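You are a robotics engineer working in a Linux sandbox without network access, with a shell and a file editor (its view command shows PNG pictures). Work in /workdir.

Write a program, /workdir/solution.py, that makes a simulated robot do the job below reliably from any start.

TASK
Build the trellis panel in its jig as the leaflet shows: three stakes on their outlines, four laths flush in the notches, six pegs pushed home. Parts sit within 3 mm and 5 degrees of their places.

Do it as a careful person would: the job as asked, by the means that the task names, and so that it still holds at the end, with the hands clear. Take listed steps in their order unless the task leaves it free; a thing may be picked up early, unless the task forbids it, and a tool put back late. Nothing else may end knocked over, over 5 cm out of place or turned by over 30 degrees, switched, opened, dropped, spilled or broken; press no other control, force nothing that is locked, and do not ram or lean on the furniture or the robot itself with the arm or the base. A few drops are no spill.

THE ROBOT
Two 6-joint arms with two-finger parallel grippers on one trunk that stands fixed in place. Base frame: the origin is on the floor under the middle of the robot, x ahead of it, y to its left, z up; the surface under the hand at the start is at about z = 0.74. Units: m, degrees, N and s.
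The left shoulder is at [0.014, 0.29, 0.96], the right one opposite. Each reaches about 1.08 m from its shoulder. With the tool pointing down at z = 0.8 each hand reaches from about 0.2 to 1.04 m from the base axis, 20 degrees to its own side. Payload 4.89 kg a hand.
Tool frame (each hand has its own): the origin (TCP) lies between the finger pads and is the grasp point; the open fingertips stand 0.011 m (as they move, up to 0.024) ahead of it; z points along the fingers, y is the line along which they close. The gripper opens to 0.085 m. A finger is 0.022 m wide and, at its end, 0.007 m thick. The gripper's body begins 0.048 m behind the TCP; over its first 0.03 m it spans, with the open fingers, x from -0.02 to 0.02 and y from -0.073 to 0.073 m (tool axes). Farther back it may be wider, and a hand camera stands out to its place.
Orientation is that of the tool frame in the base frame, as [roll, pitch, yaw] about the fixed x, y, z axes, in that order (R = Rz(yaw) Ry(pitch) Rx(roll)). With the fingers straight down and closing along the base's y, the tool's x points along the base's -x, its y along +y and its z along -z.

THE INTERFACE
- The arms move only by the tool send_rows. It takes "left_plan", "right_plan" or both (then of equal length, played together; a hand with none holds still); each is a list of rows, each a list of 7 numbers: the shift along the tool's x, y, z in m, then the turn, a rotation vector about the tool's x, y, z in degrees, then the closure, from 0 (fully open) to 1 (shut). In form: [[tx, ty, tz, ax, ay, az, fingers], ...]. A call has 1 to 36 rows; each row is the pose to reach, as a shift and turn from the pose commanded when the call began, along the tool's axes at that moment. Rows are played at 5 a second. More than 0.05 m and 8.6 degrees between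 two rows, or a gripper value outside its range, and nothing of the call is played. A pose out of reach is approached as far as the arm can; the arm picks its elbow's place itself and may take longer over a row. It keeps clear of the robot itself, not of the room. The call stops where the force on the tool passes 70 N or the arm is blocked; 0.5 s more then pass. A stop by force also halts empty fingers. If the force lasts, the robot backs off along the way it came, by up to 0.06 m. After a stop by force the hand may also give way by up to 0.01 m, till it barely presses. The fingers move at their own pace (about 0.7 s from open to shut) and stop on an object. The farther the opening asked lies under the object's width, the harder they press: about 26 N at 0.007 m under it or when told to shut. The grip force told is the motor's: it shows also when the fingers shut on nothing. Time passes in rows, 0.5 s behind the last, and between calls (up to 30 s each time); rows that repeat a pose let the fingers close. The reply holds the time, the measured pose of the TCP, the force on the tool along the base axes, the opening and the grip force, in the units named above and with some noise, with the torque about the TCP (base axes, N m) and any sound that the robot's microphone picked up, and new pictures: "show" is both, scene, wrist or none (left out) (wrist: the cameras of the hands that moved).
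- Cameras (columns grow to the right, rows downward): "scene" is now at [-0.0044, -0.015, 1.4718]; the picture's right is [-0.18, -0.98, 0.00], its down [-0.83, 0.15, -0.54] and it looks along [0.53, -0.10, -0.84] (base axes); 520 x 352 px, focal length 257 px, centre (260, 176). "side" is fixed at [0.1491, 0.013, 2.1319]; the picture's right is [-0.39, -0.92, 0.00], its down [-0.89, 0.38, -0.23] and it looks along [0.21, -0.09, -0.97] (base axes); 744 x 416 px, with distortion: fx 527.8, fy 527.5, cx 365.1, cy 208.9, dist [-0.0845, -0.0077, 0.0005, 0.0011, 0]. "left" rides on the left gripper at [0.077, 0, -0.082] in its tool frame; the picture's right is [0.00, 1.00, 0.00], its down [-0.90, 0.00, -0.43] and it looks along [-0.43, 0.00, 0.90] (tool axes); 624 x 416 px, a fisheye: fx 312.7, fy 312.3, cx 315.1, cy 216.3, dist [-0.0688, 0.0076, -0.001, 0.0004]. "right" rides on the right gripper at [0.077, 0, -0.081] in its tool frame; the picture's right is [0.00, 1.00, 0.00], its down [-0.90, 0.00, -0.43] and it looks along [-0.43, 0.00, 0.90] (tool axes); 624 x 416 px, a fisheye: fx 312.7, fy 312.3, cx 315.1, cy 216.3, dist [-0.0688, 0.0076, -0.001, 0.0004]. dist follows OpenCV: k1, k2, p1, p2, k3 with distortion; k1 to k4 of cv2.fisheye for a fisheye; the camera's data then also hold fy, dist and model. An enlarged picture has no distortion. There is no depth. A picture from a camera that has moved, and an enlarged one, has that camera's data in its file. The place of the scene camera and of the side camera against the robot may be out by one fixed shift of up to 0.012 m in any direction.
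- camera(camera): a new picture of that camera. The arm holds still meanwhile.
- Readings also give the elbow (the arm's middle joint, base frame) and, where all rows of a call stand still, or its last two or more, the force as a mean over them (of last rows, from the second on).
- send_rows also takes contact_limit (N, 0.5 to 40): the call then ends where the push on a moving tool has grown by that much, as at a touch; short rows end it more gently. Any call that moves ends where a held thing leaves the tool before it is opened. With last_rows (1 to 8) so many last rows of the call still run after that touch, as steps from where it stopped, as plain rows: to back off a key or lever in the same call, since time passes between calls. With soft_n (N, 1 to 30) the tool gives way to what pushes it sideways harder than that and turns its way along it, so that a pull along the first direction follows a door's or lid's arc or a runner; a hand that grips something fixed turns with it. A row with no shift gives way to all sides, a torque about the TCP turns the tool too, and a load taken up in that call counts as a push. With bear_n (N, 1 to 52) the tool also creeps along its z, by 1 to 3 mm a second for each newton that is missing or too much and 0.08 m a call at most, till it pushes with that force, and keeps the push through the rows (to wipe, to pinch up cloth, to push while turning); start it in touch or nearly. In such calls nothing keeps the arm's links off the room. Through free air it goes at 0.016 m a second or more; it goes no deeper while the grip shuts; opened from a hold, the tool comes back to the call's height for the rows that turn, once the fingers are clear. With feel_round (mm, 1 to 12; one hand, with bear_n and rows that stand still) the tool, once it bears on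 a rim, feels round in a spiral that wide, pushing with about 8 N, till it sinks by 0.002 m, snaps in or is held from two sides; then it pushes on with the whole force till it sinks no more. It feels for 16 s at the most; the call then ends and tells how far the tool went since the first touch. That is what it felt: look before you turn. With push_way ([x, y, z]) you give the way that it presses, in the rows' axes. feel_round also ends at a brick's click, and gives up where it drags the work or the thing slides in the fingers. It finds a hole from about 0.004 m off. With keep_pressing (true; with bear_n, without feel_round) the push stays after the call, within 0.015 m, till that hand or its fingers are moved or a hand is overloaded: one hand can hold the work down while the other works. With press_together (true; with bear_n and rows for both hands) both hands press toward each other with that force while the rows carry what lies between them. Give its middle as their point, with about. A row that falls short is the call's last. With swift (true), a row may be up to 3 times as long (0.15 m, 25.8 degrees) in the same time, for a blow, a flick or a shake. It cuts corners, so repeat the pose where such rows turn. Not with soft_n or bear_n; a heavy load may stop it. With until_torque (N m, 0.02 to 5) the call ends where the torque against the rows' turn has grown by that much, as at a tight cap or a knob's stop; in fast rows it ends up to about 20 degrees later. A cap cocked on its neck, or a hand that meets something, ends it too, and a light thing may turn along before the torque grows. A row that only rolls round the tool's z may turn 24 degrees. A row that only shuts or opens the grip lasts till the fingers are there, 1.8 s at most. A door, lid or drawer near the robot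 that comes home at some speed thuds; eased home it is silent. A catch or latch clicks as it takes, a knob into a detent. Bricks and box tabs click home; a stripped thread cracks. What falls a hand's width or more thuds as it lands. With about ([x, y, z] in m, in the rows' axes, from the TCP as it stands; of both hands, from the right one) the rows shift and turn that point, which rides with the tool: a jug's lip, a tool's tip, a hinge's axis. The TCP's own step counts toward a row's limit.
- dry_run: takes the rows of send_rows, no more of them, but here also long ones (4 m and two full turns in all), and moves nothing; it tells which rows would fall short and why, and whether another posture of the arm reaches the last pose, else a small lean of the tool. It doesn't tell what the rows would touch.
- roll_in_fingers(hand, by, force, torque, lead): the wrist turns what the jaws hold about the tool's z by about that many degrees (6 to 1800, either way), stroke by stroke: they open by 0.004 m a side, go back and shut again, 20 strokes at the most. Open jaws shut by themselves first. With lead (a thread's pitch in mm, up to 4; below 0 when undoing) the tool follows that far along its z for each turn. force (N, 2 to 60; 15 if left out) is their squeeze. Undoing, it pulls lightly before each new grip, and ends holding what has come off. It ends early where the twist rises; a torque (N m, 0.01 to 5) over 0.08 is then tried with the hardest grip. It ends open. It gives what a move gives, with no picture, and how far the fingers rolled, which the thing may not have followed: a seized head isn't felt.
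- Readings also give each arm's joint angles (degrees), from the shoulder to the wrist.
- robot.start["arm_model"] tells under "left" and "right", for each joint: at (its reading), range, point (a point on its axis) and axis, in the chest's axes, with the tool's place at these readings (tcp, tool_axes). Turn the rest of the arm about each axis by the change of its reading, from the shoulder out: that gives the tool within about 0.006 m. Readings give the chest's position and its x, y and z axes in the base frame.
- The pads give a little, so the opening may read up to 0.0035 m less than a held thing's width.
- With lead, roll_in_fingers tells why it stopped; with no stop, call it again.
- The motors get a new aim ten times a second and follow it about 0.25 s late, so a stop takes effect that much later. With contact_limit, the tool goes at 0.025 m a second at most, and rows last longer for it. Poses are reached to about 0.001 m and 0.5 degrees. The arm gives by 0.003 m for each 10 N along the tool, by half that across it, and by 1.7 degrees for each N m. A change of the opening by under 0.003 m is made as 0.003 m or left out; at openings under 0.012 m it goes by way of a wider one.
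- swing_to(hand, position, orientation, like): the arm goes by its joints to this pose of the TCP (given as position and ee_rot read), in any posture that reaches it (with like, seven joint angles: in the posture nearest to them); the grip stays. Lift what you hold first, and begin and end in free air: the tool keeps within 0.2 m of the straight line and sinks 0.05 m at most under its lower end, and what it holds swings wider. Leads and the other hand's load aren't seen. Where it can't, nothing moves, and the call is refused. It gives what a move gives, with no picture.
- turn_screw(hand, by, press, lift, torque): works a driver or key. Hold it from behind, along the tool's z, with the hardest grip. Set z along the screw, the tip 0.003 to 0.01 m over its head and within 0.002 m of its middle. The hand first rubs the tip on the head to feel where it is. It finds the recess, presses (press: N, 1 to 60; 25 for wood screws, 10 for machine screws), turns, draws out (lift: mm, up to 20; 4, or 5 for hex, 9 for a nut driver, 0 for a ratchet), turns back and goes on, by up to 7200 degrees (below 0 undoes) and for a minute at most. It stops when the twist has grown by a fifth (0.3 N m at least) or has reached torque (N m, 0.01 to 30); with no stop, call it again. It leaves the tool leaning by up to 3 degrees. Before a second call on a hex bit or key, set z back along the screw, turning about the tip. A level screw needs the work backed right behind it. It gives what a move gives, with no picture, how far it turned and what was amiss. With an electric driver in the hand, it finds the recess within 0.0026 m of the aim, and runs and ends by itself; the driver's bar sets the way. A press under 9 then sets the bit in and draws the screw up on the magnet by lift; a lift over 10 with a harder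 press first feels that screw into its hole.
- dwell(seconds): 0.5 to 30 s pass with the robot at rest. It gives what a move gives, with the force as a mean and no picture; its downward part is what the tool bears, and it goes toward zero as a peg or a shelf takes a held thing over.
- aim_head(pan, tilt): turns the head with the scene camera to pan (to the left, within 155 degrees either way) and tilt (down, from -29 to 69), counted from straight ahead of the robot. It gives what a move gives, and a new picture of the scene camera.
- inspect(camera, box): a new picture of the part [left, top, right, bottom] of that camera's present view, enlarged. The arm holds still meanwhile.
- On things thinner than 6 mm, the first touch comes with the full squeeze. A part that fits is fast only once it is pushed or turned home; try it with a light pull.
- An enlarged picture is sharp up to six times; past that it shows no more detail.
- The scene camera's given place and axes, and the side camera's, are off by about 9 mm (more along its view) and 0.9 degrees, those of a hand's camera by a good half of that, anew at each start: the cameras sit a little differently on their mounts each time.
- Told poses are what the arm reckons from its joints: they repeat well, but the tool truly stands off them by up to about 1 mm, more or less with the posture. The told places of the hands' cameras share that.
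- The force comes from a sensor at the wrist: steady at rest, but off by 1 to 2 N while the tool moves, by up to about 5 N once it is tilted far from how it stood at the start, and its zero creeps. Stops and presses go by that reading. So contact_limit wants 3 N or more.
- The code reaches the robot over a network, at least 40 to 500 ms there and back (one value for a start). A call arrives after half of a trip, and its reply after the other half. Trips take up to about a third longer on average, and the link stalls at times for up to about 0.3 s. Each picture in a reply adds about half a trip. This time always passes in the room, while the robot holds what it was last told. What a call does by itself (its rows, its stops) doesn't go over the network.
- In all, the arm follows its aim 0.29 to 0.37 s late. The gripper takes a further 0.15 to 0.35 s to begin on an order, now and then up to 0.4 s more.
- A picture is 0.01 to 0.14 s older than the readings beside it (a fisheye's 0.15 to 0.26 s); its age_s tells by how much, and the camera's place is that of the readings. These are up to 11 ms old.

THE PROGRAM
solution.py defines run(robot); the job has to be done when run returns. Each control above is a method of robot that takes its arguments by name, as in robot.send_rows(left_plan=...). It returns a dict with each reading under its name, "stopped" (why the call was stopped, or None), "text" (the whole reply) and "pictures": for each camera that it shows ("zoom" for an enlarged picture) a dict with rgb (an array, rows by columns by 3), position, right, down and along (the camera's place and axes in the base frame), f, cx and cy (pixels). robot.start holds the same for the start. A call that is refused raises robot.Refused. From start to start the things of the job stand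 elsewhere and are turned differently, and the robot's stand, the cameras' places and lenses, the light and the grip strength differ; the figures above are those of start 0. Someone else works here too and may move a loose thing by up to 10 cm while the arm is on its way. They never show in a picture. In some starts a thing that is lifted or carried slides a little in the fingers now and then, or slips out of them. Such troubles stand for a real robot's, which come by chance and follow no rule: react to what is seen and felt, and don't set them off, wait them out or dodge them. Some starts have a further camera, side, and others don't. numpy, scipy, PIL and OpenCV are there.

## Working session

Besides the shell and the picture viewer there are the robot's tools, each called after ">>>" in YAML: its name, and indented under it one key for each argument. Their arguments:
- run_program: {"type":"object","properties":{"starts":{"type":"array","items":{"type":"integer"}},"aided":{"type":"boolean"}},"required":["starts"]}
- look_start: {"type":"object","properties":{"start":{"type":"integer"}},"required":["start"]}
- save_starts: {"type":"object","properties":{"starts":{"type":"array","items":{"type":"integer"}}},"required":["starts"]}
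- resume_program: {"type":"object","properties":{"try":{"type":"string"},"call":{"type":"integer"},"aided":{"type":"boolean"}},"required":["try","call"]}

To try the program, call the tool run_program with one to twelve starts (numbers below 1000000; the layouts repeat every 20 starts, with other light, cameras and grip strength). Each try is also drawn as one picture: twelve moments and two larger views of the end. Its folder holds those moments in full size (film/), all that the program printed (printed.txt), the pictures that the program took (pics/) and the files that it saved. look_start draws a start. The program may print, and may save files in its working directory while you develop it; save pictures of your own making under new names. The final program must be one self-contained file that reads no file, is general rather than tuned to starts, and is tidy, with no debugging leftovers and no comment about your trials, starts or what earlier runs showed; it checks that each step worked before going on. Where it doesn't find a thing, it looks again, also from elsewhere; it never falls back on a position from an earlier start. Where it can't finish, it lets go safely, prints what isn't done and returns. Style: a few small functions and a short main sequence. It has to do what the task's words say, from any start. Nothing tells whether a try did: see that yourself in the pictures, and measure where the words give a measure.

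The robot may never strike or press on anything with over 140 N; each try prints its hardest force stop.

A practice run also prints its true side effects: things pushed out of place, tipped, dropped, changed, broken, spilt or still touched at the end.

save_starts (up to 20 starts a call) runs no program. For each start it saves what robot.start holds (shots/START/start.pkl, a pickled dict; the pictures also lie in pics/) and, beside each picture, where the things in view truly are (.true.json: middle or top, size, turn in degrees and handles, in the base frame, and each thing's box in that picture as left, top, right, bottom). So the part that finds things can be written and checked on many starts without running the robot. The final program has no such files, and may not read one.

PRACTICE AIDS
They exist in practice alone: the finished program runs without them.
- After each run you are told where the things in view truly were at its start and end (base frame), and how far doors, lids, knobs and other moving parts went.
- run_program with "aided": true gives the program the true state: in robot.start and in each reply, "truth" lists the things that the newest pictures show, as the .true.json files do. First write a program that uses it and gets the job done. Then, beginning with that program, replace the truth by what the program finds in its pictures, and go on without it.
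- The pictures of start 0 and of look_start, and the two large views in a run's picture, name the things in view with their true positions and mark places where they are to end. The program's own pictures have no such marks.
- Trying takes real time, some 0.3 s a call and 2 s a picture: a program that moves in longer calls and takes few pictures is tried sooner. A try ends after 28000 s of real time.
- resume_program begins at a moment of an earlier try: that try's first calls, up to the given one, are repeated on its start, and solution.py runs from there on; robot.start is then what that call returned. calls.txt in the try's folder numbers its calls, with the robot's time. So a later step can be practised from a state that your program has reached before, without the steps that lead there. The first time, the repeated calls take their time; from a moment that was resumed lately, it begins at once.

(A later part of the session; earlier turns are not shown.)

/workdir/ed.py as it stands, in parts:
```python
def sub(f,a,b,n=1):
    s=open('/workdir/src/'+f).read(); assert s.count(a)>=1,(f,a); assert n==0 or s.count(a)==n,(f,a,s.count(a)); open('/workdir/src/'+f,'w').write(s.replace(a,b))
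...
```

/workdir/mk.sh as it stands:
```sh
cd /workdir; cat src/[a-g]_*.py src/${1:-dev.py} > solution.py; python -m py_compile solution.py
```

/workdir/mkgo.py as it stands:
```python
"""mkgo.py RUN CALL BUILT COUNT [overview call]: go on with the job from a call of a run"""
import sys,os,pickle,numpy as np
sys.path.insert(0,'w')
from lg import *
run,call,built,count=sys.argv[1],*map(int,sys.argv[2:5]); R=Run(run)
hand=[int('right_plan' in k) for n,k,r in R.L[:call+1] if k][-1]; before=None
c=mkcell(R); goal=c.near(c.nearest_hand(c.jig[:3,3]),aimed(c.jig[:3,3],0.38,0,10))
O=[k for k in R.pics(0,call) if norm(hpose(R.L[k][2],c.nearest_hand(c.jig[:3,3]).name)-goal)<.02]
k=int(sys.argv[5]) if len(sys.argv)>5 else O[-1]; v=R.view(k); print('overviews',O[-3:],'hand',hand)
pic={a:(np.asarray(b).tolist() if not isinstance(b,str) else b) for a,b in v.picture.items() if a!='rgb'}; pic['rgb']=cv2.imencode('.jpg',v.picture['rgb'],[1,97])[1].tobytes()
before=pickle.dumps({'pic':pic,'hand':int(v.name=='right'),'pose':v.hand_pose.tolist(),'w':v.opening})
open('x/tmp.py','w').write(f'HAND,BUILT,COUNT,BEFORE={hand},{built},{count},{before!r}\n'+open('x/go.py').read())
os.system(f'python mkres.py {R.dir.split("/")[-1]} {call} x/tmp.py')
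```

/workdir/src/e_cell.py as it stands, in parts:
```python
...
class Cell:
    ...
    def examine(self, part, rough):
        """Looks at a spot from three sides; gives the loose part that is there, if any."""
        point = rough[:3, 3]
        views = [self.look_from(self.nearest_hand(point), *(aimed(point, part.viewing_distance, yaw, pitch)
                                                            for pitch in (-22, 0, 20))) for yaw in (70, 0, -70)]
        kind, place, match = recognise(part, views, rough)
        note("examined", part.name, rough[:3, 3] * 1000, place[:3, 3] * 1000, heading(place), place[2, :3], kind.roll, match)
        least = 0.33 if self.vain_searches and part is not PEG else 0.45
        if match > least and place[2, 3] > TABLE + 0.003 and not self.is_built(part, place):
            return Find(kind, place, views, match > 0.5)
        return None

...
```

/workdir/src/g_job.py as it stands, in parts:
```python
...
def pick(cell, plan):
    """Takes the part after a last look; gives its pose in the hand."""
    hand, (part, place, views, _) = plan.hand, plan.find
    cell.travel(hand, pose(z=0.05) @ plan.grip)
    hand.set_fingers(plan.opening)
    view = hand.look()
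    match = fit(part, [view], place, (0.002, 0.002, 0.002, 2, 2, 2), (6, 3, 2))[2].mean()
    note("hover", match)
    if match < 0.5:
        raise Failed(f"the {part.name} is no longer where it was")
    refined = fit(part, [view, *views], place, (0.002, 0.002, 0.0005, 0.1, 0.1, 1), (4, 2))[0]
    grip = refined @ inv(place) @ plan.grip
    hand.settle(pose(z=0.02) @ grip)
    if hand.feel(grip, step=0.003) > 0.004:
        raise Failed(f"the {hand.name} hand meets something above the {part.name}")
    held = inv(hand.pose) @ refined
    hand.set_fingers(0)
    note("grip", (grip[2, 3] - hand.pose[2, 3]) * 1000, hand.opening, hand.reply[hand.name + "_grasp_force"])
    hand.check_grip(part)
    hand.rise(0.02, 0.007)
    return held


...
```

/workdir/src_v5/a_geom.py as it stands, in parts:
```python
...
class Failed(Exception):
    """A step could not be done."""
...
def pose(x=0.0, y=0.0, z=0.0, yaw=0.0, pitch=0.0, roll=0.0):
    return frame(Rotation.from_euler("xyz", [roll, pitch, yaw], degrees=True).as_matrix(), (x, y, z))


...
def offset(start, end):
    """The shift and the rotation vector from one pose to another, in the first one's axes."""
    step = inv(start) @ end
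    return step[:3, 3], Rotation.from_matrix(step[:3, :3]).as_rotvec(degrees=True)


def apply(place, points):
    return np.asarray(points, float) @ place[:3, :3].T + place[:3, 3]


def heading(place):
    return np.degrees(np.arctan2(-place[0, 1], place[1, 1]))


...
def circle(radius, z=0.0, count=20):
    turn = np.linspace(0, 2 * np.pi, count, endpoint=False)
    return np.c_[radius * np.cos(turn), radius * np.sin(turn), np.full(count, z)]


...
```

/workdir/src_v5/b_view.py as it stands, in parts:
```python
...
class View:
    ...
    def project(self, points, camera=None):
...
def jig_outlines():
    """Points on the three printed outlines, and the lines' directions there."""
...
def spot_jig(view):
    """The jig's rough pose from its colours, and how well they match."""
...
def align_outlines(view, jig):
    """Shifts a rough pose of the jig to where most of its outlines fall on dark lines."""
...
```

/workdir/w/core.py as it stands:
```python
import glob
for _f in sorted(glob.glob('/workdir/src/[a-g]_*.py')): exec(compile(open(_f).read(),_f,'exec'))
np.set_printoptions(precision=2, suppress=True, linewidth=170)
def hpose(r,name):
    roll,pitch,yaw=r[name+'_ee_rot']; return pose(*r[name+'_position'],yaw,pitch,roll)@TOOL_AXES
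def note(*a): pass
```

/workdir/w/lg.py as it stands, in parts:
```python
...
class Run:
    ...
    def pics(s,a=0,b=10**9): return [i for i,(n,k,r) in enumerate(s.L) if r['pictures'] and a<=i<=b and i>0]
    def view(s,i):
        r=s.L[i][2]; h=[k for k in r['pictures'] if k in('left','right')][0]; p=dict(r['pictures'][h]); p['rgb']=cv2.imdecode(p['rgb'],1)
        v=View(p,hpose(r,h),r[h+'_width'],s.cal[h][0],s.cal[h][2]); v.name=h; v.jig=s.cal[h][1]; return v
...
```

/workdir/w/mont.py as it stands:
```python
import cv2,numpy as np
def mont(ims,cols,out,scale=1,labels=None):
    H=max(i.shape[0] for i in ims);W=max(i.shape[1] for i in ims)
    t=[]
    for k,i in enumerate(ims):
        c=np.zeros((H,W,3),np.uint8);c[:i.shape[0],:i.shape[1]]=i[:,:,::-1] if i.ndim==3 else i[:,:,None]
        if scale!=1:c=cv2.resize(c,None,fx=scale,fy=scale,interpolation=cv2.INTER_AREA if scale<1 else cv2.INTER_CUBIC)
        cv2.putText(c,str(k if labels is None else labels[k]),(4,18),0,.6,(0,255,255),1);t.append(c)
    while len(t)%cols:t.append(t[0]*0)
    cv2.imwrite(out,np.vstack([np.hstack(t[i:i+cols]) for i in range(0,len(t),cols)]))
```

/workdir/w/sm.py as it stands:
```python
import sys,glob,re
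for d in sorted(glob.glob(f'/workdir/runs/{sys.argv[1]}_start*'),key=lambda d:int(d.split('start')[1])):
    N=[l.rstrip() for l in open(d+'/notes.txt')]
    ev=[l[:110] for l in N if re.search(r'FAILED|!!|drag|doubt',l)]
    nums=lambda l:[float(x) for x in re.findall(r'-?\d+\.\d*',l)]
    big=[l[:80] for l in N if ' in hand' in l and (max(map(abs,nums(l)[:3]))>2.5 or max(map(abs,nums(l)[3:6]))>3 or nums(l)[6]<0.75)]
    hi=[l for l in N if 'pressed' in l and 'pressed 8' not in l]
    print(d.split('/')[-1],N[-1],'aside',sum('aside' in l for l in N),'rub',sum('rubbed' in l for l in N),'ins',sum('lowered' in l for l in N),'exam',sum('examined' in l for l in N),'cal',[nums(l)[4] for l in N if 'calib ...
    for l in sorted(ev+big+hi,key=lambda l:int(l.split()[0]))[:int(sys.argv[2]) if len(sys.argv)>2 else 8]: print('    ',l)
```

```bash
cd /workdir && grep -v "0. 0. 1.\] 0 0$" runs/037_start76/notes.txt | cut -c1-130 | tail -32
```

```text
41 examined drilled lath [639.79 313.57 748.  ] [642.53 315.25 747.82] -179.976 [0. 0. 1.] 0 0.196
53 examined drilled lath [612.04 213.43 748.  ] [612.47 214.31 748.03] 175.727 [ 0. -0.  1.] 0 0.136
53 FAILED no loose drilled lath was found
79 examined drilled lath [642.42 314.21 748.  ] [642.25 314.72 747.83] 179.979 [ 0. -0.  1.] 0 0.167
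85 examined drilled lath [612.74 212.65 748.  ] [612.45 214.28 747.82] 175.749 [-0.  0.  1.] 0 0.116
91 examined drilled lath [702.85 200.71 748.  ] [687.39 191.4  765.86] 165.153 [ 0.03 -0.06  1.  ] 0 0.357
93 plans aside:1.8,left,-15,1.00,0.032
96 hover 0.472
97 FAILED the drilled lath is no longer where it was
122 examined drilled lath [688.61 315.41 748.  ] [685.61 314.96 747.68] 179.955 [-0. -0.  1.] 0 0.308
128 examined drilled lath [613.35 214.93 748.  ] [612.22 214.16 747.85] -4.322 [0. 0. 1.] 0 0.111
134 examined drilled lath [700.3  203.48 748.  ] [687.16 191.62 763.26] 165.058 [-0.02 -0.06  1.  ] 0 0.319
141 examined drilled lath [617.81 -53.94 748.  ] [620.12 -56.09 747.88] 89.998 [-0. -0.  1.] 0 0.172
147 examined drilled lath [778.35 -16.07 748.  ] [781.01 -31.03 737.25] -90.422 [0.01 0.2  0.98] 90 0.431
153 examined drilled lath [727.61 -14.59 748.  ] [717.13 -22.59 774.02] 89.886 [-0.03 -0.02  1.  ] 180 0.148
166 examined drilled lath [616.3   53.48 748.  ] [619.77  52.95 747.95] 89.245 [ 0. -0.  1.] 0 0.164
179 examined drilled lath [667.61 -14.59 748.  ] [657.26 -23.09 774.16] 89.946 [-0.02 -0.02  1.  ] 180 0.132
191 examined drilled lath [ 734.83 -164.    748.  ] [ 736.65 -161.45  747.97] -94.013 [-0.  0.  1.] 180 0.109
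191 FAILED no loose drilled lath was found
204 examined drilled lath [639.41 314.64 748.  ] [642.49 314.94 747.86] -179.949 [ 0. -0.  1.] 0 0.185
220 examined drilled lath [610.73 212.77 748.  ] [612.32 214.12 747.96] -4.274 [0. 0. 1.] 0 0.113
226 examined drilled lath [618.41  56.64 748.  ] [620.21  54.3  747.93] -90.073 [-0.  0.  1.] 0 0.161
239 examined drilled lath [618.2  -58.38 748.  ] [620.4  -59.3  747.89] -89.859 [-0.  0.  1.] 0 0.119
246 examined drilled lath [724.88  54.81 748.  ] [719.78  41.79 782.5 ] -110.048 [0.01 0.02 1.  ] 90 0.111
259 examined drilled lath [777.2  -16.38 748.  ] [780.61  -1.81 737.9 ] -89.882 [-0.    0.19  0.98] 90 0.241
266 examined drilled lath [414.41 350.64 748.  ] [397.68 366.45 777.07] 93.572 [ 0.24 -0.    0.97] 0 0.102
273 examined drilled lath [ 698.53 -244.51  748.  ] [ 693.7  -235.91  744.94] 179.894 [-0.    0.01  1.  ] -150 0.238
279 examined drilled lath [ 614.54 -159.12  748.  ] [ 620.6  -160.12  747.89] 89.822 [ 0. -0.  1.] 0 0.129
286 examined drilled lath [777.2   79.62 748.  ] [780.37  80.26 736.6 ] -89.428 [-0.02  0.21  0.98] 90 0.259
293 examined drilled lath [731.53 -55.51 748.  ] [714.08 -63.55 781.88] 90.022 [ 0.01 -0.11  0.99] 90 0.192
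293 FAILED no loose drilled lath was found
294 end 1977.3
```

```bash
cd /workdir && cat > /tmp/e.py <<'E'
from ed import *
sub('e_cell.py','least = 0.33 if','least = 0.3 if')
sub('g_job.py','hand, (part, place, views, _) = plan.hand, plan.find','hand, (part, place, views, sure) = plan.hand, plan.find')
sub('g_job.py','''    if match < 0.5:
        raise Failed(f"the {part.name} is no longer''','''    if match < (0.5 if sure else 0.3):
        raise Failed(f"the {part.name} is no longer''')
E
PYTHONPATH=. python /tmp/e.py; python mkgo.py 035_start76 291 4 1
```

```text
overviews [157, 211, 265] hand 0
```

>>> resume_program:
  try: "035_start76"
  call: 291

```text
start 76: the program ran to its end; ended at 1446 s after 274 calls; force stops 0; side effects: none; picture: runs/038_start76/film.png
truly, at the start (base frame, m): notched stake middle [0.466, -0.24, 0.748], turned 88.0 degrees; notched stake middle [0.513, -0.062, 0.748], turned -90.0 degrees; notched stake middle [0.575, -0.024, 0.748], turned -89.0 degrees; drilled lath middle [0.712, 0.269, 0.748], turned 2.0 degrees; long lath middle [0.635, 0.212, 0.748], turned -4.0 degrees; long lath middle [0.665, 0.315, 0.748], turned 0.0 degrees; drilled lath middle [0.695, 0.427, 0.748], turned 149.0 degrees; wooden peg middle [0.579, -0.238, 0.754], turned -113.0 degrees; wooden peg middle [0.907, -0.313, 0.754], turned -67.0 degrees; wooden peg middle [0.553, -0.321, 0.754], turned -42.0 degrees; wooden peg middle [0.677, -0.262, 0.754], turned -115.0 degrees; wooden peg middle [0.856, -0.307, 0.754], turned -101.0 degrees; wooden peg middle [0.82, -0.349, 0.754], turned 69.0 degrees; peg holder middle [0.665, -0.34, 0.751], turned -90.0 degrees
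truly, at the end (base frame, m): notched stake middle [0.638, -0.041, 0.76], turned -90.0 degrees; notched stake middle [0.698, -0.041, 0.76], turned -90.0 degrees; notched stake middle [0.758, -0.041, 0.76], turned -90.0 degrees; drilled lath middle [0.699, -0.191, 0.76], turned 0.0 degrees; long lath middle [0.635, 0.213, 0.748], turned -4.0 degrees; long lath middle [0.518, -0.018, 0.748], turned 60.0 degrees; drilled lath middle [0.697, 0.034, 0.76], turned -180.0 degrees; wooden peg middle [0.579, -0.238, 0.754], turned -113.0 degrees; wooden peg middle [0.907, -0.313, 0.754], turned -67.0 degrees; wooden peg middle [0.553, -0.321, 0.754], turned -42.0 degrees; wooden peg middle [0.677, -0.262, 0.754], turned -115.0 degrees; wooden peg middle [0.856, -0.307, 0.754], turned -101.0 degrees; wooden peg middle [0.82, -0.349, 0.754], turned 69.0 degrees; grooved post middle [0.508, 0.835, 0.811], turned 0.0 degrees; grooved post middle [0.582, 0.835, 0.811], turned 90.0 degrees; post holder middle [0.545, 0.875, 0.754], turned -90.0 degrees
drilled lath: no loose drilled lath was found
```

```bash
cd /workdir && grep -v "0. 0. 1.\] 0 0$" runs/038_start76/notes.txt | cut -c1-130 | tail -22; sh mk.sh
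```

```text
114 examined drilled lath [531.75   4.08 748.  ] [527.6    0.42 747.79] -120.141 [-0. -0.  1.] 0 0.119
130 examined drilled lath [612.75 214.08 748.  ] [612.32 214.18 747.81] 175.708 [-0. -0.  1.] 180 0.111
136 examined drilled lath [702.42 201.05 748.  ] [687.11 191.19 766.14] -14.944 [-0.03  0.07  1.  ] 0 0.364
138 plans aside:1.8,right,-15,1.00,0.032
142 hover 0.473
148 grip 0.071 0.016 21.8
170 examined drilled lath [529.84   3.24 748.  ] [528.11  -0.24 745.01] -120.181 [0.   0.01 1.  ] 30 0.293
176 examined drilled lath [610.84 213.24 748.  ] [612.45 214.29 747.79] 175.865 [ 0. -0.  1.] 0 0.3
187 examined drilled lath [ 528.45 -135.42  748.  ] [ 527.99 -139.35  748.15] 59.853 [0. 0. 1.] 90 0.925
187 plans direct:0.5,left,60,1.00,0.028
192 hover 0.979
198 grip -0.086 0.016 22.2
213 taken over [ 0.61 -0.26  0.59] 0.02 [0.6, -2.5, 1.6]
231 examined drilled lath [ 529.4  -138.67  748.  ] [ 527.8  -140.02  748.16] 60.203 [-0.  0.  1.] 0 0.862
231 plans direct:0.2,right,60,1.00,0.032
235 hover 1.0
241 grip -0.097 0.02 21.4
246 in hand [ 0.08 -0.02 -0.53] [-0.    0.63 -0.1 ] 0.92
251 lowered [-0.39 -0.54 -0.51]
262 pressed 8 -0.418 2.0
271 pressed 8 0.082 1.9
274 end 1445.7
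```

>>> run_program:
  starts: [81,83,85,86,87,88,91,92,93,99]

```text
start 81: the program ran to its end; ended at 2038 s after 860 calls; force stops 0; side effects: none; picture: runs/039_start81/film.png
truly, at the start (base frame, m): notched stake middle [0.476, -0.024, 0.748], turned -90.0 degrees; notched stake middle [0.519, 0.055, 0.748], turned -91.0 degrees; notched stake middle [0.57, -0.002, 0.748], turned -89.0 degrees; drilled lath middle [0.646, 0.261, 0.748], turned 0.0 degrees; long lath middle [0.663, 0.207, 0.748], turned -1.0 degrees; long lath middle [0.632, 0.322, 0.748], turned 5.0 degrees; drilled lath middle [0.638, 0.445, 0.748], turned -83.0 degrees; wooden peg middle [0.524, -0.345, 0.754], turned 81.0 degrees; wooden peg middle [0.454, -0.258, 0.754], turned 140.0 degrees; wooden peg middle [0.517, -0.196, 0.754], turned 116.0 degrees; wooden peg middle [0.571, -0.28, 0.754], turned 89.0 degrees; wooden peg middle [0.804, -0.127, 0.754], turned 89.0 degrees; wooden peg middle [0.874, -0.259, 0.754], turned 88.0 degrees; peg holder middle [0.665, -0.34, 0.751], turned -90.0 degrees
truly, at the end (base frame, m): notched stake middle [0.698, -0.041, 0.76], turned -90.0 degrees; notched stake middle [0.758, -0.041, 0.76], turned -90.0 degrees; notched stake middle [0.638, -0.041, 0.76], turned -90.0 degrees; drilled lath middle [0.698, -0.191, 0.76], turned 0.0 degrees; long lath middle [0.698, -0.116, 0.76], turned 0.0 degrees; long lath middle [0.698, -0.041, 0.76], turned 0.0 degrees; drilled lath middle [0.699, 0.034, 0.76], turned 0.0 degrees; wooden peg middle [0.759, 0.034, 0.767], turned 81.0 degrees; wooden peg middle [0.699, 0.034, 0.767], turned 138.0 degrees; wooden peg middle [0.758, -0.191, 0.767], turned 117.0 degrees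; wooden peg middle [0.698, -0.191, 0.767], turned 88.0 degrees; wooden peg middle [0.638, 0.035, 0.767], turned -46.0 degrees; wooden peg middle [0.638, -0.191, 0.767], turned 87.0 degrees; grooved post middle [0.508, 0.835, 0.811], turned 0.0 degrees; grooved post middle [0.582, 0.835, 0.811], turned 90.0 degrees; post holder middle [0.545, 0.875, 0.754], turned -90.0 degrees
peg: stopped in row 5 (right hand): the held thing left the tool
The panel is built.

start 83: the program ran to its end; ended at 1453 s after 704 calls; force stops 0; side effects: none; picture: runs/039_start83/film.png
truly, at the start (base frame, m): notched stake middle [0.428, 0.096, 0.748], turned -89.0 degrees; notched stake middle [0.467, 0.12, 0.748], turned -90.0 degrees; notched stake middle [0.517, 0.078, 0.748], turned -89.0 degrees; drilled lath middle [0.618, 0.361, 0.748], turned 10.0 degrees; long lath middle [0.61, 0.3, 0.748], turned 178.0 degrees; long lath middle [0.697, 0.428, 0.748], turned 7.0 degrees; drilled lath middle [0.527, 0.535, 0.748], turned -22.0 degrees; wooden peg middle [0.526, -0.33, 0.754], turned 1.0 degrees; wooden peg middle [0.744, -0.006, 0.754], turned 119.0 degrees; wooden peg middle [0.804, -0.18, 0.754], turned -104.0 degrees; wooden peg middle [0.73, -0.175, 0.754], turned 72.0 degrees; wooden peg middle [0.744, -0.327, 0.754], turned -100.0 degrees; wooden peg middle [0.81, -0.132, 0.754], turned -95.0 degrees; peg holder middle [0.615, -0.24, 0.751], turned -90.0 degrees; masking tape middle [0.97, 0.51, 0.752], turned -90.0 degrees
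truly, at the end (base frame, m): notched stake middle [0.588, 0.06, 0.76], turned -90.0 degrees; notched stake middle [0.648, 0.06, 0.76], turned -90.0 degrees; notched stake middle [0.708, 0.059, 0.76], turned -90.0 degrees; drilled lath middle [0.648, -0.09, 0.76], turned 0.0 degrees; long lath middle [0.648, -0.015, 0.76], turned 180.0 degrees; long lath middle [0.648, 0.06, 0.76], turned 0.0 degrees; drilled lath middle [0.648, 0.135, 0.76], turned 0.0 degrees; wooden peg middle [0.588, 0.135, 0.767], turned 2.0 degrees; wooden peg middle [0.708, -0.09, 0.767], turned 32.0 degrees; wooden peg middle [0.708, 0.134, 0.767], turned -105.0 degrees; wooden peg middle [0.648, -0.091, 0.767], turned 72.0 degrees; wooden peg middle [0.647, 0.134, 0.767], turned -104.0 degrees; wooden peg middle [0.588, -0.09, 0.767], turned -97.0 degrees; grooved post middle [0.458, 0.935, 0.811], turned 0.0 degrees; grooved post middle [0.532, 0.935, 0.811], turned 90.0 degrees
The panel is built.

start 85: the program ran to its end; ended at 1754 s after 735 calls; force stops 0; side effects: none; picture: runs/039_start85/film.png
truly, at the start (base frame, m): notched stake middle [0.464, -0.14, 0.748], turned -95.0 degrees; notched stake middle [0.549, -0.187, 0.748], turned -88.0 degrees; notched stake middle [0.599, -0.134, 0.748], turned -90.0 degrees; drilled lath middle [0.653, 0.152, 0.748], turned 3.0 degrees; long lath middle [0.583, 0.079, 0.748], turned 3.0 degrees; long lath middle [0.789, 0.221, 0.748], turned 6.0 degrees; drilled lath middle [0.545, 0.283, 0.748], turned 41.0 degrees; wooden peg middle [0.636, -0.354, 0.754], turned -164.0 degrees; wooden peg middle [0.782, -0.504, 0.754], turned 102.0 degrees; wooden peg middle [0.761, -0.351, 0.754], turned 49.0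 degrees; wooden peg middle [0.832, -0.132, 0.754], turned 43.0 degrees; wooden peg middle [0.522, -0.433, 0.754], turned 11.0 degrees; wooden peg middle [0.621, -0.562, 0.754], turned 148.0 degrees; peg holder middle [0.665, -0.44, 0.751], turned -90.0 degrees
truly, at the end (base frame, m): notched stake middle [0.698, -0.14, 0.76], turned -90.0 degrees; notched stake middle [0.758, -0.14, 0.76], turned -90.0 degrees; notched stake middle [0.638, -0.14, 0.76], turned -90.0 degrees; drilled lath middle [0.698, -0.29, 0.76], turned 0.0 degrees; long lath middle [0.698, -0.215, 0.76], turned 0.0 degrees; long lath middle [0.698, -0.14, 0.76], turned 0.0 degrees; drilled lath middle [0.697, -0.065, 0.76], turned 0.0 degrees; wooden peg middle [0.638, -0.291, 0.767], turned -74.0 degrees; wooden peg middle [0.697, -0.066, 0.767], turned 99.0 degrees; wooden peg middle [0.698, -0.291, 0.767], turned 135.0 degrees; wooden peg middle [0.758, -0.29, 0.767], turned 42.0 degrees; wooden peg middle [0.757, -0.065, 0.767], turned 11.0 degrees; wooden peg middle [0.637, -0.065, 0.767], turned 148.0 degrees; grooved post middle [0.508, 0.735, 0.811], turned 0.0 degrees; grooved post middle [0.582, 0.735, 0.811], turned 90.0 degrees; post holder middle [0.545, 0.775, 0.754], turned -90.0 degrees
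drilled lath: the drilled lath is no longer where it was
The panel is built.

start 86: the program ran to its end; ended at 1552 s after 813 calls; force stops 0; side effects: none; picture: runs/039_start86/film.png
truly, at the start (base frame, m): notched stake middle [0.433, 0.076, 0.748], turned 91.0 degrees; notched stake middle [0.505, -0.107, 0.748], turned -86.0 degrees; notched stake middle [0.57, -0.03, 0.748], turned -90.0 degrees; drilled lath middle [0.656, 0.287, 0.748], turned 6.0 degrees; long lath middle [0.66, 0.209, 0.748], turned 10.0 degrees; long lath middle [0.754, 0.411, 0.748], turned -12.0 degrees; drilled lath middle [0.521, 0.3, 0.748], turned 89.0 degrees; wooden peg middle [0.544, -0.364, 0.754], turned 97.0 degrees; wooden peg middle [0.712, -0.291, 0.761], turned -160.0 degrees; wooden peg middle [0.832, -0.387, 0.754], turned -108.0 degrees; wooden peg middle [0.791, -0.294, 0.754], turned -130.0 degrees; wooden peg middle [0.855, -0.302, 0.754], turned -65.0 degrees; wooden peg middle [0.605, -0.159, 0.754], turned -58.0 degrees; peg holder middle [0.665, -0.34, 0.751], turned -90.0 degrees; masking tape middle [1.02, 0.41, 0.752], turned -90.0 degrees; leaflet middle [0.925, 0.071, 0.873], turned -87.0 degrees
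truly, at the end (base frame, m): notched stake middle [0.638, -0.04, 0.76], turned -90.0 degrees; notched stake middle [0.698, -0.04, 0.76], turned -90.0 degrees; notched stake middle [0.758, -0.04, 0.76], turned -90.0 degrees; drilled lath middle [0.697, -0.19, 0.76], turned 0.0 degrees; long lath middle [0.698, -0.115, 0.76], turned 0.0 degrees; long lath middle [0.698, -0.04, 0.76], turned 0.0 degrees; drilled lath middle [0.697, 0.035, 0.76], turned 0.0 degrees; wooden peg middle [0.757, 0.035, 0.767], turned 99.0 degrees; wooden peg middle [0.637, 0.035, 0.767], turned -73.0 degrees; wooden peg middle [0.697, 0.035, 0.767], turned -107.0 degrees; wooden peg middle [0.697, -0.19, 0.767], turned -133.0 degrees; wooden peg middle [0.637, -0.19, 0.767], turned -65.0 degrees; wooden peg middle [0.757, -0.19, 0.767], turned -60.0 degrees; grooved post middle [0.582, 0.835, 0.811], turned 90.0 degrees; post holder middle [0.545, 0.875, 0.754], turned -90.0 degrees
stake: stopped in row 5 (right hand): the held thing left the tool
stake: stopped in row 3 (right hand): the held thing left the tool
long lath: the long lath is no longer where it was
The panel is built.

start 87: the program ran to its end; ended at 1420 s after 749 calls; force stops 0; side effects: none; picture: runs/039_start87/film.png
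truly, at the start (base frame, m): notched stake middle [0.421, -0.132, 0.748], turned -93.0 degrees; notched stake middle [0.49, -0.058, 0.748], turned -90.0 degrees; notched stake middle [0.773, -0.338, 0.748], turned 89.0 degrees; drilled lath middle [0.637, 0.428, 0.748], turned -46.0 degrees; long lath middle [0.645, 0.164, 0.748], turned 5.0 degrees; long lath middle [0.628, 0.276, 0.748], turned -13.0 degrees; drilled lath middle [0.605, 0.21, 0.748], turned 180.0 degrees; wooden peg middle [0.451, -0.498, 0.754], turned -158.0 degrees; wooden peg middle [0.556, -0.046, 0.754], turned 136.0 degrees; wooden peg middle [0.557, -0.156, 0.754], turned 15.0 degrees; wooden peg middle [0.504, -0.374, 0.754], turned 121.0 degrees; wooden peg middle [0.501, -0.307, 0.754], turned -90.0 degrees; wooden peg middle [0.46, -0.372, 0.754], turned -92.0 degrees; peg holder middle [0.615, -0.39, 0.751], turned -90.0 degrees; leaflet middle [0.916, -0.075, 0.873], turned -86.0 degrees; masking tape middle [0.97, 0.36, 0.752], turned -90.0 degrees
truly, at the end (base frame, m): notched stake middle [0.588, -0.09, 0.76], turned -90.0 degrees; notched stake middle [0.708, -0.091, 0.76], turned -90.0 degrees; notched stake middle [0.648, -0.09, 0.76], turned -90.0 degrees; drilled lath middle [0.648, -0.015, 0.76], turned 0.0 degrees; long lath middle [0.648, -0.166, 0.76], turned 0.0 degrees; long lath middle [0.648, -0.09, 0.76], turned 0.0 degrees; drilled lath middle [0.647, -0.24, 0.76], turned 180.0 degrees; wooden peg middle [0.588, -0.015, 0.767], turned -159.0 degrees; wooden peg middle [0.647, -0.24, 0.767], turned 135.0 degrees; wooden peg middle [0.707, -0.24, 0.767], turned 13.0 degrees; wooden peg middle [0.707, -0.016, 0.767], turned 104.0 degrees; wooden peg middle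 [0.587, -0.24, 0.767], turned -90.0 degrees; wooden peg middle [0.647, -0.015, 0.767], turned -93.0 degrees; grooved post middle [0.458, 0.785, 0.811], turned 0.0 degrees; grooved post middle [0.532, 0.785, 0.811], turned 90.0 degrees; post holder middle [0.495, 0.825, 0.754], turned -90.0 degrees
peg: stopped in row 2 (right hand): the held thing left the tool
The panel is built.

start 88: the program ran to its end; ended at 1393 s after 704 calls; force stops 0; side effects: none; picture: runs/039_start88/film.png
truly, at the start (base frame, m): notched stake middle [0.411, -0.036, 0.748], turned -89.0 degrees; notched stake middle [0.463, -0.003, 0.748], turned -90.0 degrees; notched stake middle [0.509, -0.076, 0.748], turned -92.0 degrees; drilled lath middle [0.609, 0.443, 0.748], turned 175.0 degrees; long lath middle [0.607, 0.194, 0.748], turned -1.0 degrees; long lath middle [0.492, 0.274, 0.748], turned -8.0 degrees; drilled lath middle [0.758, 0.345, 0.748], turned -141.0 degrees; wooden peg middle [0.674, -0.444, 0.754], turned -157.0 degrees; wooden peg middle [0.455, -0.278, 0.754], turned 12.0 degrees; wooden peg middle [0.749, -0.237, 0.754], turned 35.0 degrees; wooden peg middle [0.556, -0.195, 0.754], turned -154.0 degrees; wooden peg middle [0.82, -0.255, 0.754], turned -115.0 degrees; wooden peg middle [0.723, -0.293, 0.754], turned -115.0 degrees; peg holder middle [0.615, -0.34, 0.751], turned -90.0 degrees; leaflet middle [0.911, 0.018, 0.873], turned -98.0 degrees
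truly, at the end (base frame, m): notched stake middle [0.588, -0.041, 0.76], turned -90.0 degrees; notched stake middle [0.708, -0.041, 0.76], turned -90.0 degrees; notched stake middle [0.648, -0.041, 0.76], turned -90.0 degrees; drilled lath middle [0.648, 0.034, 0.76], turned 180.0 degrees; long lath middle [0.648, -0.116, 0.76], turned 0.0 degrees; long lath middle [0.648, -0.041, 0.76], turned 0.0 degrees; drilled lath middle [0.649, -0.19, 0.76], turned -180.0 degrees; wooden peg middle [0.588, 0.034, 0.767], turned -158.0 degrees; wooden peg middle [0.648, 0.034, 0.767], turned 15.0 degrees; wooden peg middle [0.649, -0.191, 0.767], turned 46.0 degrees; wooden peg middle [0.709, -0.191, 0.767], turned -67.0 degrees; wooden peg middle [0.708, 0.034, 0.767], turned -137.0 degrees; wooden peg middle [0.589, -0.191, 0.767], turned -113.0 degrees; grooved post middle [0.458, 0.835, 0.811], turned 0.0 degrees; grooved post middle [0.532, 0.835, 0.811], turned 90.0 degrees; post holder middle [0.495, 0.875, 0.754], turned -90.0 degrees
The panel is built.

start 91: the program ran to its end; ended at 2041 s after 969 calls; force stops 0; side effects: none; picture: runs/039_start91/film.png
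truly, at the start (base frame, m): notched stake middle [0.305, 0.002, 0.748], turned -93.0 degrees; notched stake middle [0.368, -0.005, 0.748], turned -86.0 degrees; notched stake middle [0.426, 0.026, 0.748], turned -91.0 degrees; drilled lath middle [0.479, 0.332, 0.748], turned 2.0 degrees; long lath middle [0.497, 0.267, 0.748], turned -4.0 degrees; long lath middle [0.509, 0.395, 0.748], turned -8.0 degrees; drilled lath middle [0.445, 0.489, 0.748], turned 171.0 degrees; wooden peg middle [0.514, -0.38, 0.754], turned 179.0 degrees; wooden peg middle [0.46, -0.228, 0.754], turned -85.0 degrees; wooden peg middle [0.527, -0.228, 0.747], turned -176.0 degrees; wooden peg middle [0.439, -0.378, 0.754], turned 95.0 degrees; wooden peg middle [0.687, -0.172, 0.754], turned 81.0 degrees; wooden peg middle [0.415, -0.277, 0.754], turned 168.0 degrees; peg holder middle [0.515, -0.29, 0.751], turned -90.0 degrees; leaflet middle [0.814, 0.096, 0.873], turned -103.0 degrees; masking tape middle [0.87, 0.46, 0.752], turned -90.0 degrees
truly, at the end (base frame, m): notched stake middle [0.488, 0.01, 0.76], turned -90.0 degrees; notched stake middle [0.548, 0.009, 0.76], turned -90.0 degrees; notched stake middle [0.608, 0.009, 0.76], turned -90.0 degrees; drilled lath middle [0.548, -0.141, 0.76], turned 0.0 degrees; long lath middle [0.548, -0.066, 0.76], turned 0.0 degrees; long lath middle [0.548, 0.009, 0.76], turned 0.0 degrees; drilled lath middle [0.548, 0.085, 0.76], turned 180.0 degrees; wooden peg middle [0.488, -0.141, 0.767], turned 175.0 degrees; wooden peg middle [0.548, 0.085, 0.767], turned -15.0 degrees; wooden peg middle [0.488, 0.085, 0.767], turned -14.0 degrees; wooden peg middle [0.608, 0.085, 0.767], turned 128.0 degrees; wooden peg middle [0.608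, -0.141, 0.767], turned 66.0 degrees; wooden peg middle [0.548, -0.141, 0.767], turned 167.0 degrees; grooved post middle [0.432, 0.885, 0.811], turned 90.0 degrees; grooved post middle [0.358, 0.885, 0.811], turned 0.0 degrees; short side board middle [0.565, 0.846, 0.77], turned 0.0 degrees
peg: the peg is no longer where it was
The panel is built.

start 92: the program ran to its end; ended at 2066 s after 865 calls; force stops 0; side effects: none; picture: runs/039_start92/film.png
truly, at the start (base frame, m): notched stake middle [0.32, -0.05, 0.748], turned -90.0 degrees; notched stake middle [0.36, 0.003, 0.748], turned -90.0 degrees; notched stake middle [0.403, 0.001, 0.748], turned -90.0 degrees; drilled lath middle [0.474, 0.286, 0.748], turned -12.0 degrees; long lath middle [0.563, 0.214, 0.748], turned 8.0 degrees; long lath middle [0.611, 0.391, 0.748], turned -5.0 degrees; drilled lath middle [0.393, 0.379, 0.748], turned 175.0 degrees; wooden peg middle [0.376, -0.203, 0.754], turned 105.0 degrees; wooden peg middle [0.547, -0.249, 0.754], turned 93.0 degrees; wooden peg middle [0.424, -0.245, 0.747], turned -10.0 degrees; wooden peg middle [0.644, -0.392, 0.754], turned -16.0 degrees; wooden peg middle [0.419, -0.228, 0.754], turned -27.0 degrees; wooden peg middle [0.546, -0.302, 0.754], turned -84.0 degrees; peg holder middle [0.399, -0.35, 0.751], turned -113.0 degrees; masking tape middle [0.87, 0.41, 0.752], turned -90.0 degrees; leaflet middle [0.824, -0.05, 0.873], turned -85.0 degrees
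truly, at the end (base frame, m): notched stake middle [0.488, -0.041, 0.76], turned -90.0 degrees; notched stake middle [0.548, -0.04, 0.76], turned -90.0 degrees; notched stake middle [0.608, -0.041, 0.76], turned -90.0 degrees; drilled lath middle [0.549, -0.19, 0.76], turned 0.0 degrees; long lath middle [0.548, -0.115, 0.76], turned -180.0 degrees; long lath middle [0.548, -0.041, 0.76], turned 0.0 degrees; drilled lath middle [0.548, 0.035, 0.76], turned -180.0 degrees; wooden peg middle [0.549, -0.19, 0.767], turned 104.0 degrees; wooden peg middle [0.609, -0.19, 0.767], turned -176.0 degrees; wooden peg middle [0.488, 0.035, 0.767], turned 45.0 degrees; wooden peg middle [0.608, 0.035, 0.767], turned -15.0 degrees; wooden peg middle [0.548, 0.035, 0.767], turned 18.0 degrees; wooden peg middle [0.489, -0.191, 0.767], turned -103.0 degrees; grooved post middle [0.432, 0.835, 0.811], turned 90.0 degrees; grooved post middle [0.358, 0.835, 0.811], turned 0.0 degrees; short side board middle [0.565, 0.796, 0.77], turned 0.0 degrees
long lath: the left hand doesn't hold the long lath
The panel is built.

start 93: the program ran to its end; ended at 1430 s after 709 calls; force stops 0; side effects: none; picture: runs/039_start93/film.png
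truly, at the start (base frame, m): notched stake middle [0.461, 0.074, 0.748], turned -91.0 degrees; notched stake middle [0.516, -0.094, 0.748], turned 91.0 degrees; notched stake middle [0.56, 0.061, 0.748], turned -92.0 degrees; drilled lath middle [0.589, 0.333, 0.748], turned -147.0 degrees; long lath middle [0.563, 0.426, 0.748], turned 178.0 degrees; long lath middle [0.597, 0.564, 0.748], turned -180.0 degrees; drilled lath middle [0.739, 0.495, 0.748], turned 1.0 degrees; wooden peg middle [0.687, -0.326, 0.754], turned -162.0 degrees; wooden peg middle [0.792, 0.067, 0.754], turned 44.0 degrees; wooden peg middle [0.807, -0.103, 0.754], turned 90.0 degrees; wooden peg middle [0.567, -0.179, 0.754], turned -86.0 degrees; wooden peg middle [0.848, -0.279, 0.754], turned -169.0 degrees; wooden peg middle [0.8, -0.155, 0.754], turned 166.0 degrees; peg holder middle [0.665, -0.24, 0.751], turned -90.0 degrees
truly, at the end (base frame, m): notched stake middle [0.638, 0.06, 0.76], turned -90.0 degrees; notched stake middle [0.698, 0.06, 0.76], turned -90.0 degrees; notched stake middle [0.758, 0.06, 0.76], turned -90.0 degrees; drilled lath middle [0.697, -0.09, 0.76], turned -180.0 degrees; long lath middle [0.697, -0.015, 0.76], turned -180.0 degrees; long lath middle [0.698, 0.06, 0.76], turned 180.0 degrees; drilled lath middle [0.698, 0.135, 0.76], turned 0.0 degrees; wooden peg middle [0.638, 0.135, 0.767], turned -163.0 degrees; wooden peg middle [0.697, -0.09, 0.767], turned 137.0 degrees; wooden peg middle [0.757, -0.09, 0.767], turned 95.0 degrees; wooden peg middle [0.758, 0.134, 0.767], turned -86.0 degrees; wooden peg middle [0.698, 0.134, 0.767], turned -169.0 degrees; wooden peg middle [0.637, -0.09, 0.767], turned 169.0 degrees; grooved post middle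 [0.508, 0.935, 0.811], turned 0.0 degrees; grooved post middle [0.582, 0.935, 0.811], turned 90.0 degrees
The panel is built.

start 99: the program ran to its end; ended at 171 s after 73 calls; force stops 0; side effects: none; picture: runs/039_start99/film.png
truly, at the start (base frame, m): notched stake middle [0.307, 0.05, 0.748], turned -92.0 degrees; notched stake middle [0.372, 0.07, 0.748], turned -89.0 degrees; notched stake middle [0.42, 0.02, 0.748], turned -90.0 degrees; drilled lath middle [0.411, 0.319, 0.748], turned -11.0 degrees; long lath middle [0.519, 0.243, 0.748], turned 0.0 degrees; long lath middle [0.477, 0.375, 0.748], turned 2.0 degrees; drilled lath middle [0.481, 0.492, 0.748], turned -59.0 degrees; wooden peg middle [0.646, -0.043, 0.754], turned -121.0 degrees; wooden peg middle [0.373, -0.243, 0.754], turned 131.0 degrees; wooden peg middle [0.564, -0.215, 0.754], turned 124.0 degrees; wooden peg middle [0.455, -0.197, 0.754], turned -6.0 degrees; wooden peg middle [0.634, -0.225, 0.754], turned 1.0 degrees; wooden peg middle [0.314, -0.178, 0.754], turned -148.0 degrees; leaflet middle [0.777, -0.005, 0.873], turned -89.0 degrees; peg holder middle [0.515, -0.29, 0.751], turned -90.0 degrees; masking tape middle [0.87, 0.46, 0.752], turned -90.0 degrees
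truly, at the end (base frame, m): notched stake middle [0.307, 0.05, 0.748], turned -92.0 degrees; notched stake middle [0.372, 0.07, 0.748], turned -89.0 degrees; notched stake middle [0.42, 0.02, 0.748], turned -90.0 degrees; drilled lath middle [0.411, 0.319, 0.748], turned -11.0 degrees; long lath middle [0.519, 0.243, 0.748], turned 0.0 degrees; long lath middle [0.477, 0.375, 0.748], turned 2.0 degrees; drilled lath middle [0.481, 0.492, 0.748], turned -59.0 degrees; wooden peg middle [0.646, -0.043, 0.754], turned -121.0 degrees; wooden peg middle [0.373, -0.243, 0.754], turned 131.0 degrees; wooden peg middle [0.564, -0.215, 0.754], turned 124.0 degrees; wooden peg middle [0.455, -0.197, 0.754], turned -6.0 degrees; wooden peg middle [0.634, -0.225, 0.754], turned 1.0 degrees; wooden peg middle [0.314, -0.178, 0.754], turned -148.0 degrees; grooved post middle [0.432, 0.885, 0.811], turned 90.0 degrees; grooved post middle [0.358, 0.885, 0.811], turned 0.0 degrees; short side board middle [0.565, 0.846, 0.77], turned 0.0 degrees
Stopped, as the left hand's camera can't make out the jig. Not in place: stake, stake, stake, drilled lath, drilled lath, long lath, long lath, peg, peg, peg, peg, peg, peg.
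```

```bash
cd /workdir; python w/sm.py 039 12 | cut -c1-140
```

```text
039_start81 860 end 2037.7 aside 2 rub 3 ins 13 exam 28 cal [0.734, 0.743]
     196 in hand [-3.52 -0.25  0.59] [-0.   -1.56 -0.16] 0.93
     497 !!stop stopped in row 5 (right hand): the held thing left the tool; the commanded pose is now the measured
     499 FAILED stopped in row 5 (right hand): the held thing left the tool
     850 doubt peg
039_start83 704 end 1453.1 aside 1 rub 1 ins 13 exam 15 cal [0.749, 0.742]
039_start85 735 end 1754.3 aside 0 rub 0 ins 13 exam 18 cal [0.745, 0.748]
     200 drag [-25.   0.   0.] -0.0
     325 FAILED the drilled lath is no longer where it was
039_start86 813 end 1551.5 aside 2 rub 0 ins 13 exam 20 cal [0.753, 0.743]
     73 !!stop stopped in row 5 (right hand): the held thing left the tool; the commanded pose is now the measured 
     75 FAILED stopped in row 5 (right hand): the held thing left the tool
     154 !!stop stopped in row 3 (right hand): the held thing left the tool; the commanded pose is now the measured
     156 FAILED stopped in row 3 (right hand): the held thing left the tool
     496 FAILED the long lath is no longer where it was
     781 in hand [ 0.52 -0.02 -0.5 ] [ 3.56  0.61 -0.  ] 0.969
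     803 doubt peg
039_start87 749 end 1419.5 aside 2 rub 2 ins 13 exam 16 cal [0.748, 0.744]
     622 !!stop stopped in row 2 (right hand): the held thing left the tool; the commanded pose is now the measured
     624 FAILED stopped in row 2 (right hand): the held thing left the tool
039_start88 704 end 1393.1 aside 1 rub 0 ins 13 exam 16 cal [0.744, 0.755]
039_start91 969 end 2040.8 aside 3 rub 0 ins 16 exam 37 cal [0.749, 0.755]
     814 FAILED the peg is no longer where it was
039_start92 865 end 2065.6 aside 2 rub 1 ins 13 exam 30 cal [0.756, 0.746]
     144 pressed 20 0.819 1.7
     340 FAILED the left hand doesn't hold the long lath
     472 in hand [ 0.01 -0.06 -0.03] [ 2.22 -0.54  0.04] 0.731
039_start93 709 end 1430.2 aside 1 rub 2 ins 13 exam 15 cal [0.765, 0.747]
039_start99 73 end 171.1 aside 0 rub 0 ins 0 exam 0 cal [0.272, 0.306, 0.482]
```

```bash
cd /workdir; cat runs/039_start99/notes.txt; cd w; cat > t22.py <<'E'
from lg import *
R=Run('039_start99'); K=R.pics(0,80); print(K)
mont([R.view(k).picture['rgb'] for k in K[:12]],4,'a.png',0.75,[str(k) for k in K])
E
python t22.py
```

```text
28 calibrated left [575.4   42.64 838.93] 93.211 0.272 [ 0.68 -0.03  0.74] 2.0
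50 calibrated left [575.11  45.94 842.26] 93.147 0.306 [0.68 0.   0.74] -0.0
72 calibrated left [548.52 -18.64 753.29] -89.976 0.482 [ 0.68 -0.    0.74] -0.0
73 end 171.1
[8, 10, 12, 14, 17, 19, 21, 24, 26, 28, 30, 32, 34, 36, 39, 41, 43, 46, 48, 50, 52, 54, 56, 58, 61, 63, 65, 68, 70, 72]
```

View /workdir/w/a.png

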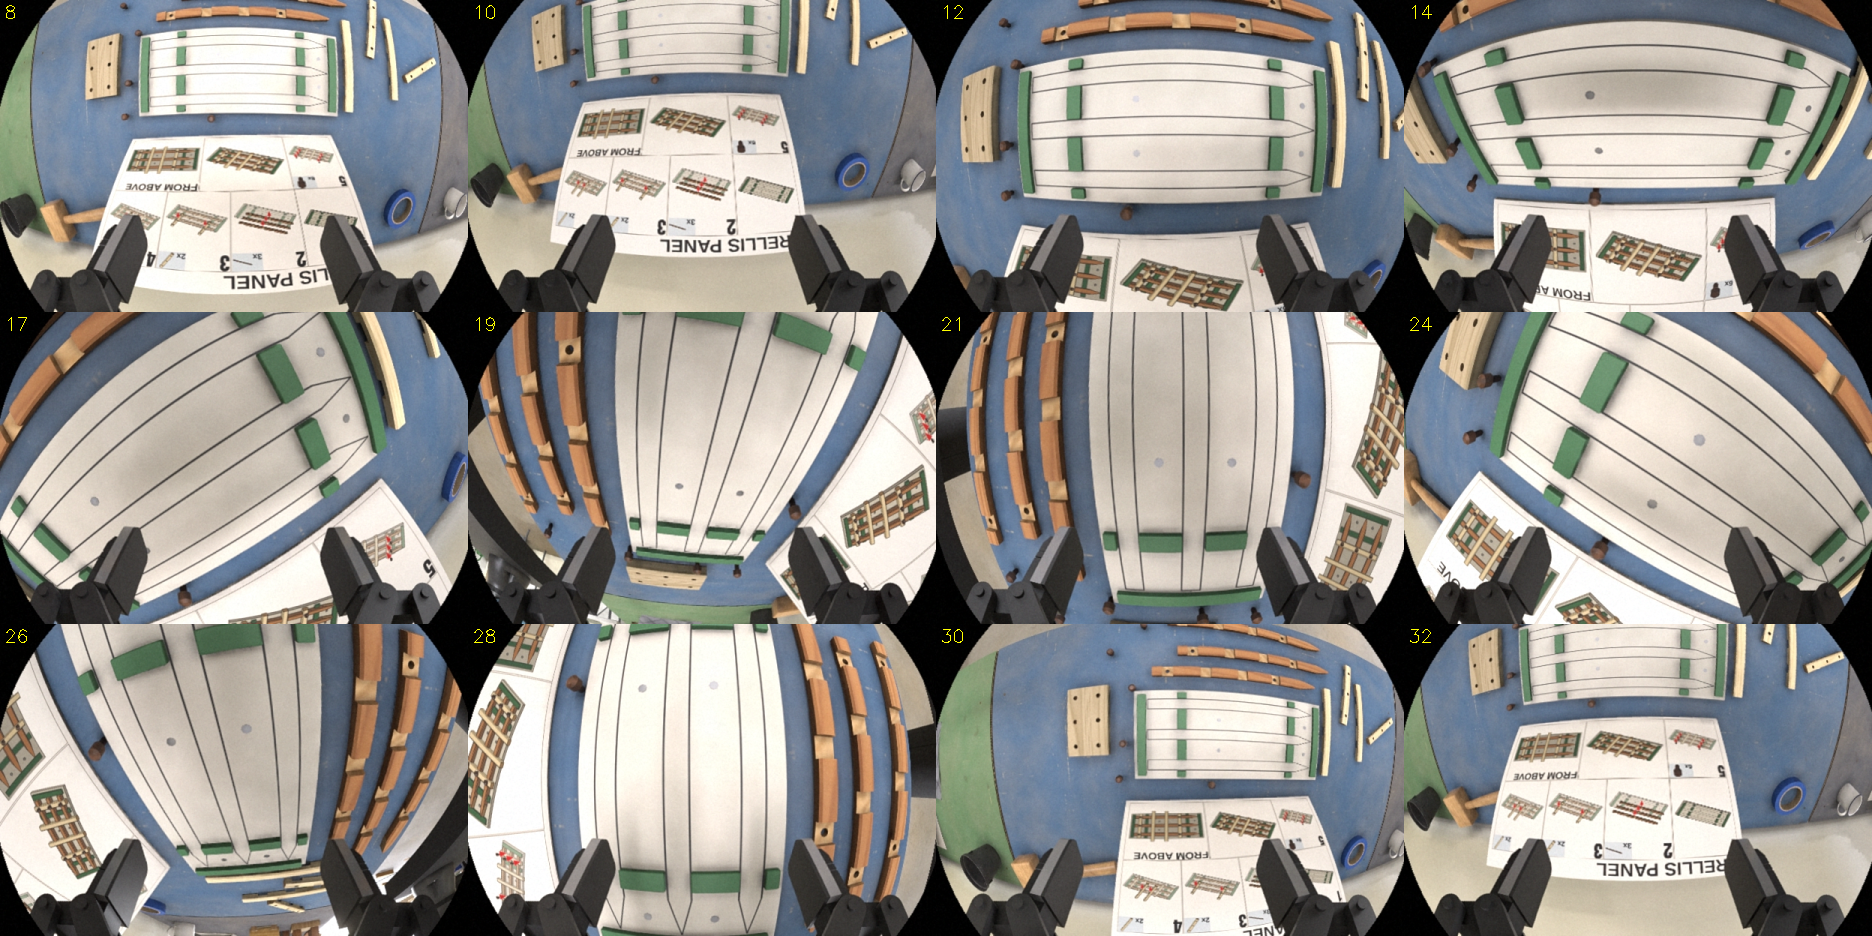

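```bash
cd /workdir/w; cat > t23.py <<'E'
from lg import *
R=Run('039_start99'); K=R.pics(0,80)
for ks in (K[2:10],K[22:30]):
    V=[R.view(k) for k in ks]; mount=R.cal['left'][0]
    rough,m=spot_jig(V[0]); print('rough',rough[:3,3]*1000,heading(rough),m)
    for yaw in (0,180):
        j,s=align_outlines(V[0],rough@pose(yaw=yaw)); print(yaw,j[:3,3]*1000,heading(j),s)
    J=pose(.548,.010,.752,90)
    for v in V:
        j,s=align_outlines(v,J); print('   ',offset(J,j)[0]*1000,round(heading(j),1),round(s,2))
V=[R.view(k) for k in K[2:10]]
ims=[]
for v in V:
    im=v.picture['rgb'].copy()
    for q in v.project(apply(J,jig_outlines()[0])): cv2.circle(im,tuple(np.int32(q)),1,(255,0,0),-1)
    ims.append(im)
mont(ims,4,'a.png',0.75,[str(k) for k in K[2:10]])
E
python t23.py
```

```text
rough [544.   8. 752.] 96.00000000000001 0.6659655
0 [562.47   3.67 770.  ] 95.25 0.2135249
180 [548.57  26.42 752.  ] -85.50000000000001 0.20075355
    [-6. -1. 18.] 90.0 0.67
    [-6. 12. 18.] 90.0 0.56
    [-12.   7.  18.] 90.0 0.52
    [-12.   3.  12.] 90.0 0.57
    [-3.  2. 18.] 90.0 0.58
    [-3.  5. 18.] 90.0 0.6
    [-3. -2. 12.] 90.0 0.5
    [ 3. -3. 18.] 90.0 0.52
rough [544.   8. 752.] 96.00000000000001 0.66312885
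0 [562.47   3.67 770.  ] 95.25 0.21047369
180 [548.33  29.41 752.  ] -85.50000000000001 0.21396622
    [-6. -1. 18.] 90.0 0.71
    [-3.  8. 12.] 90.0 0.58
    [-9.1   7.88 18.  ] 90.7 0.48
    [-12.   3.  12.] 90.0 0.56
    [-6.  2. 18.] 90.0 0.56
    [-6.  5. 18.] 90.0 0.63
    [-3. -2. 12.] 90.0 0.53
    [ 3. -3. 18.] 90.0 0.52
```

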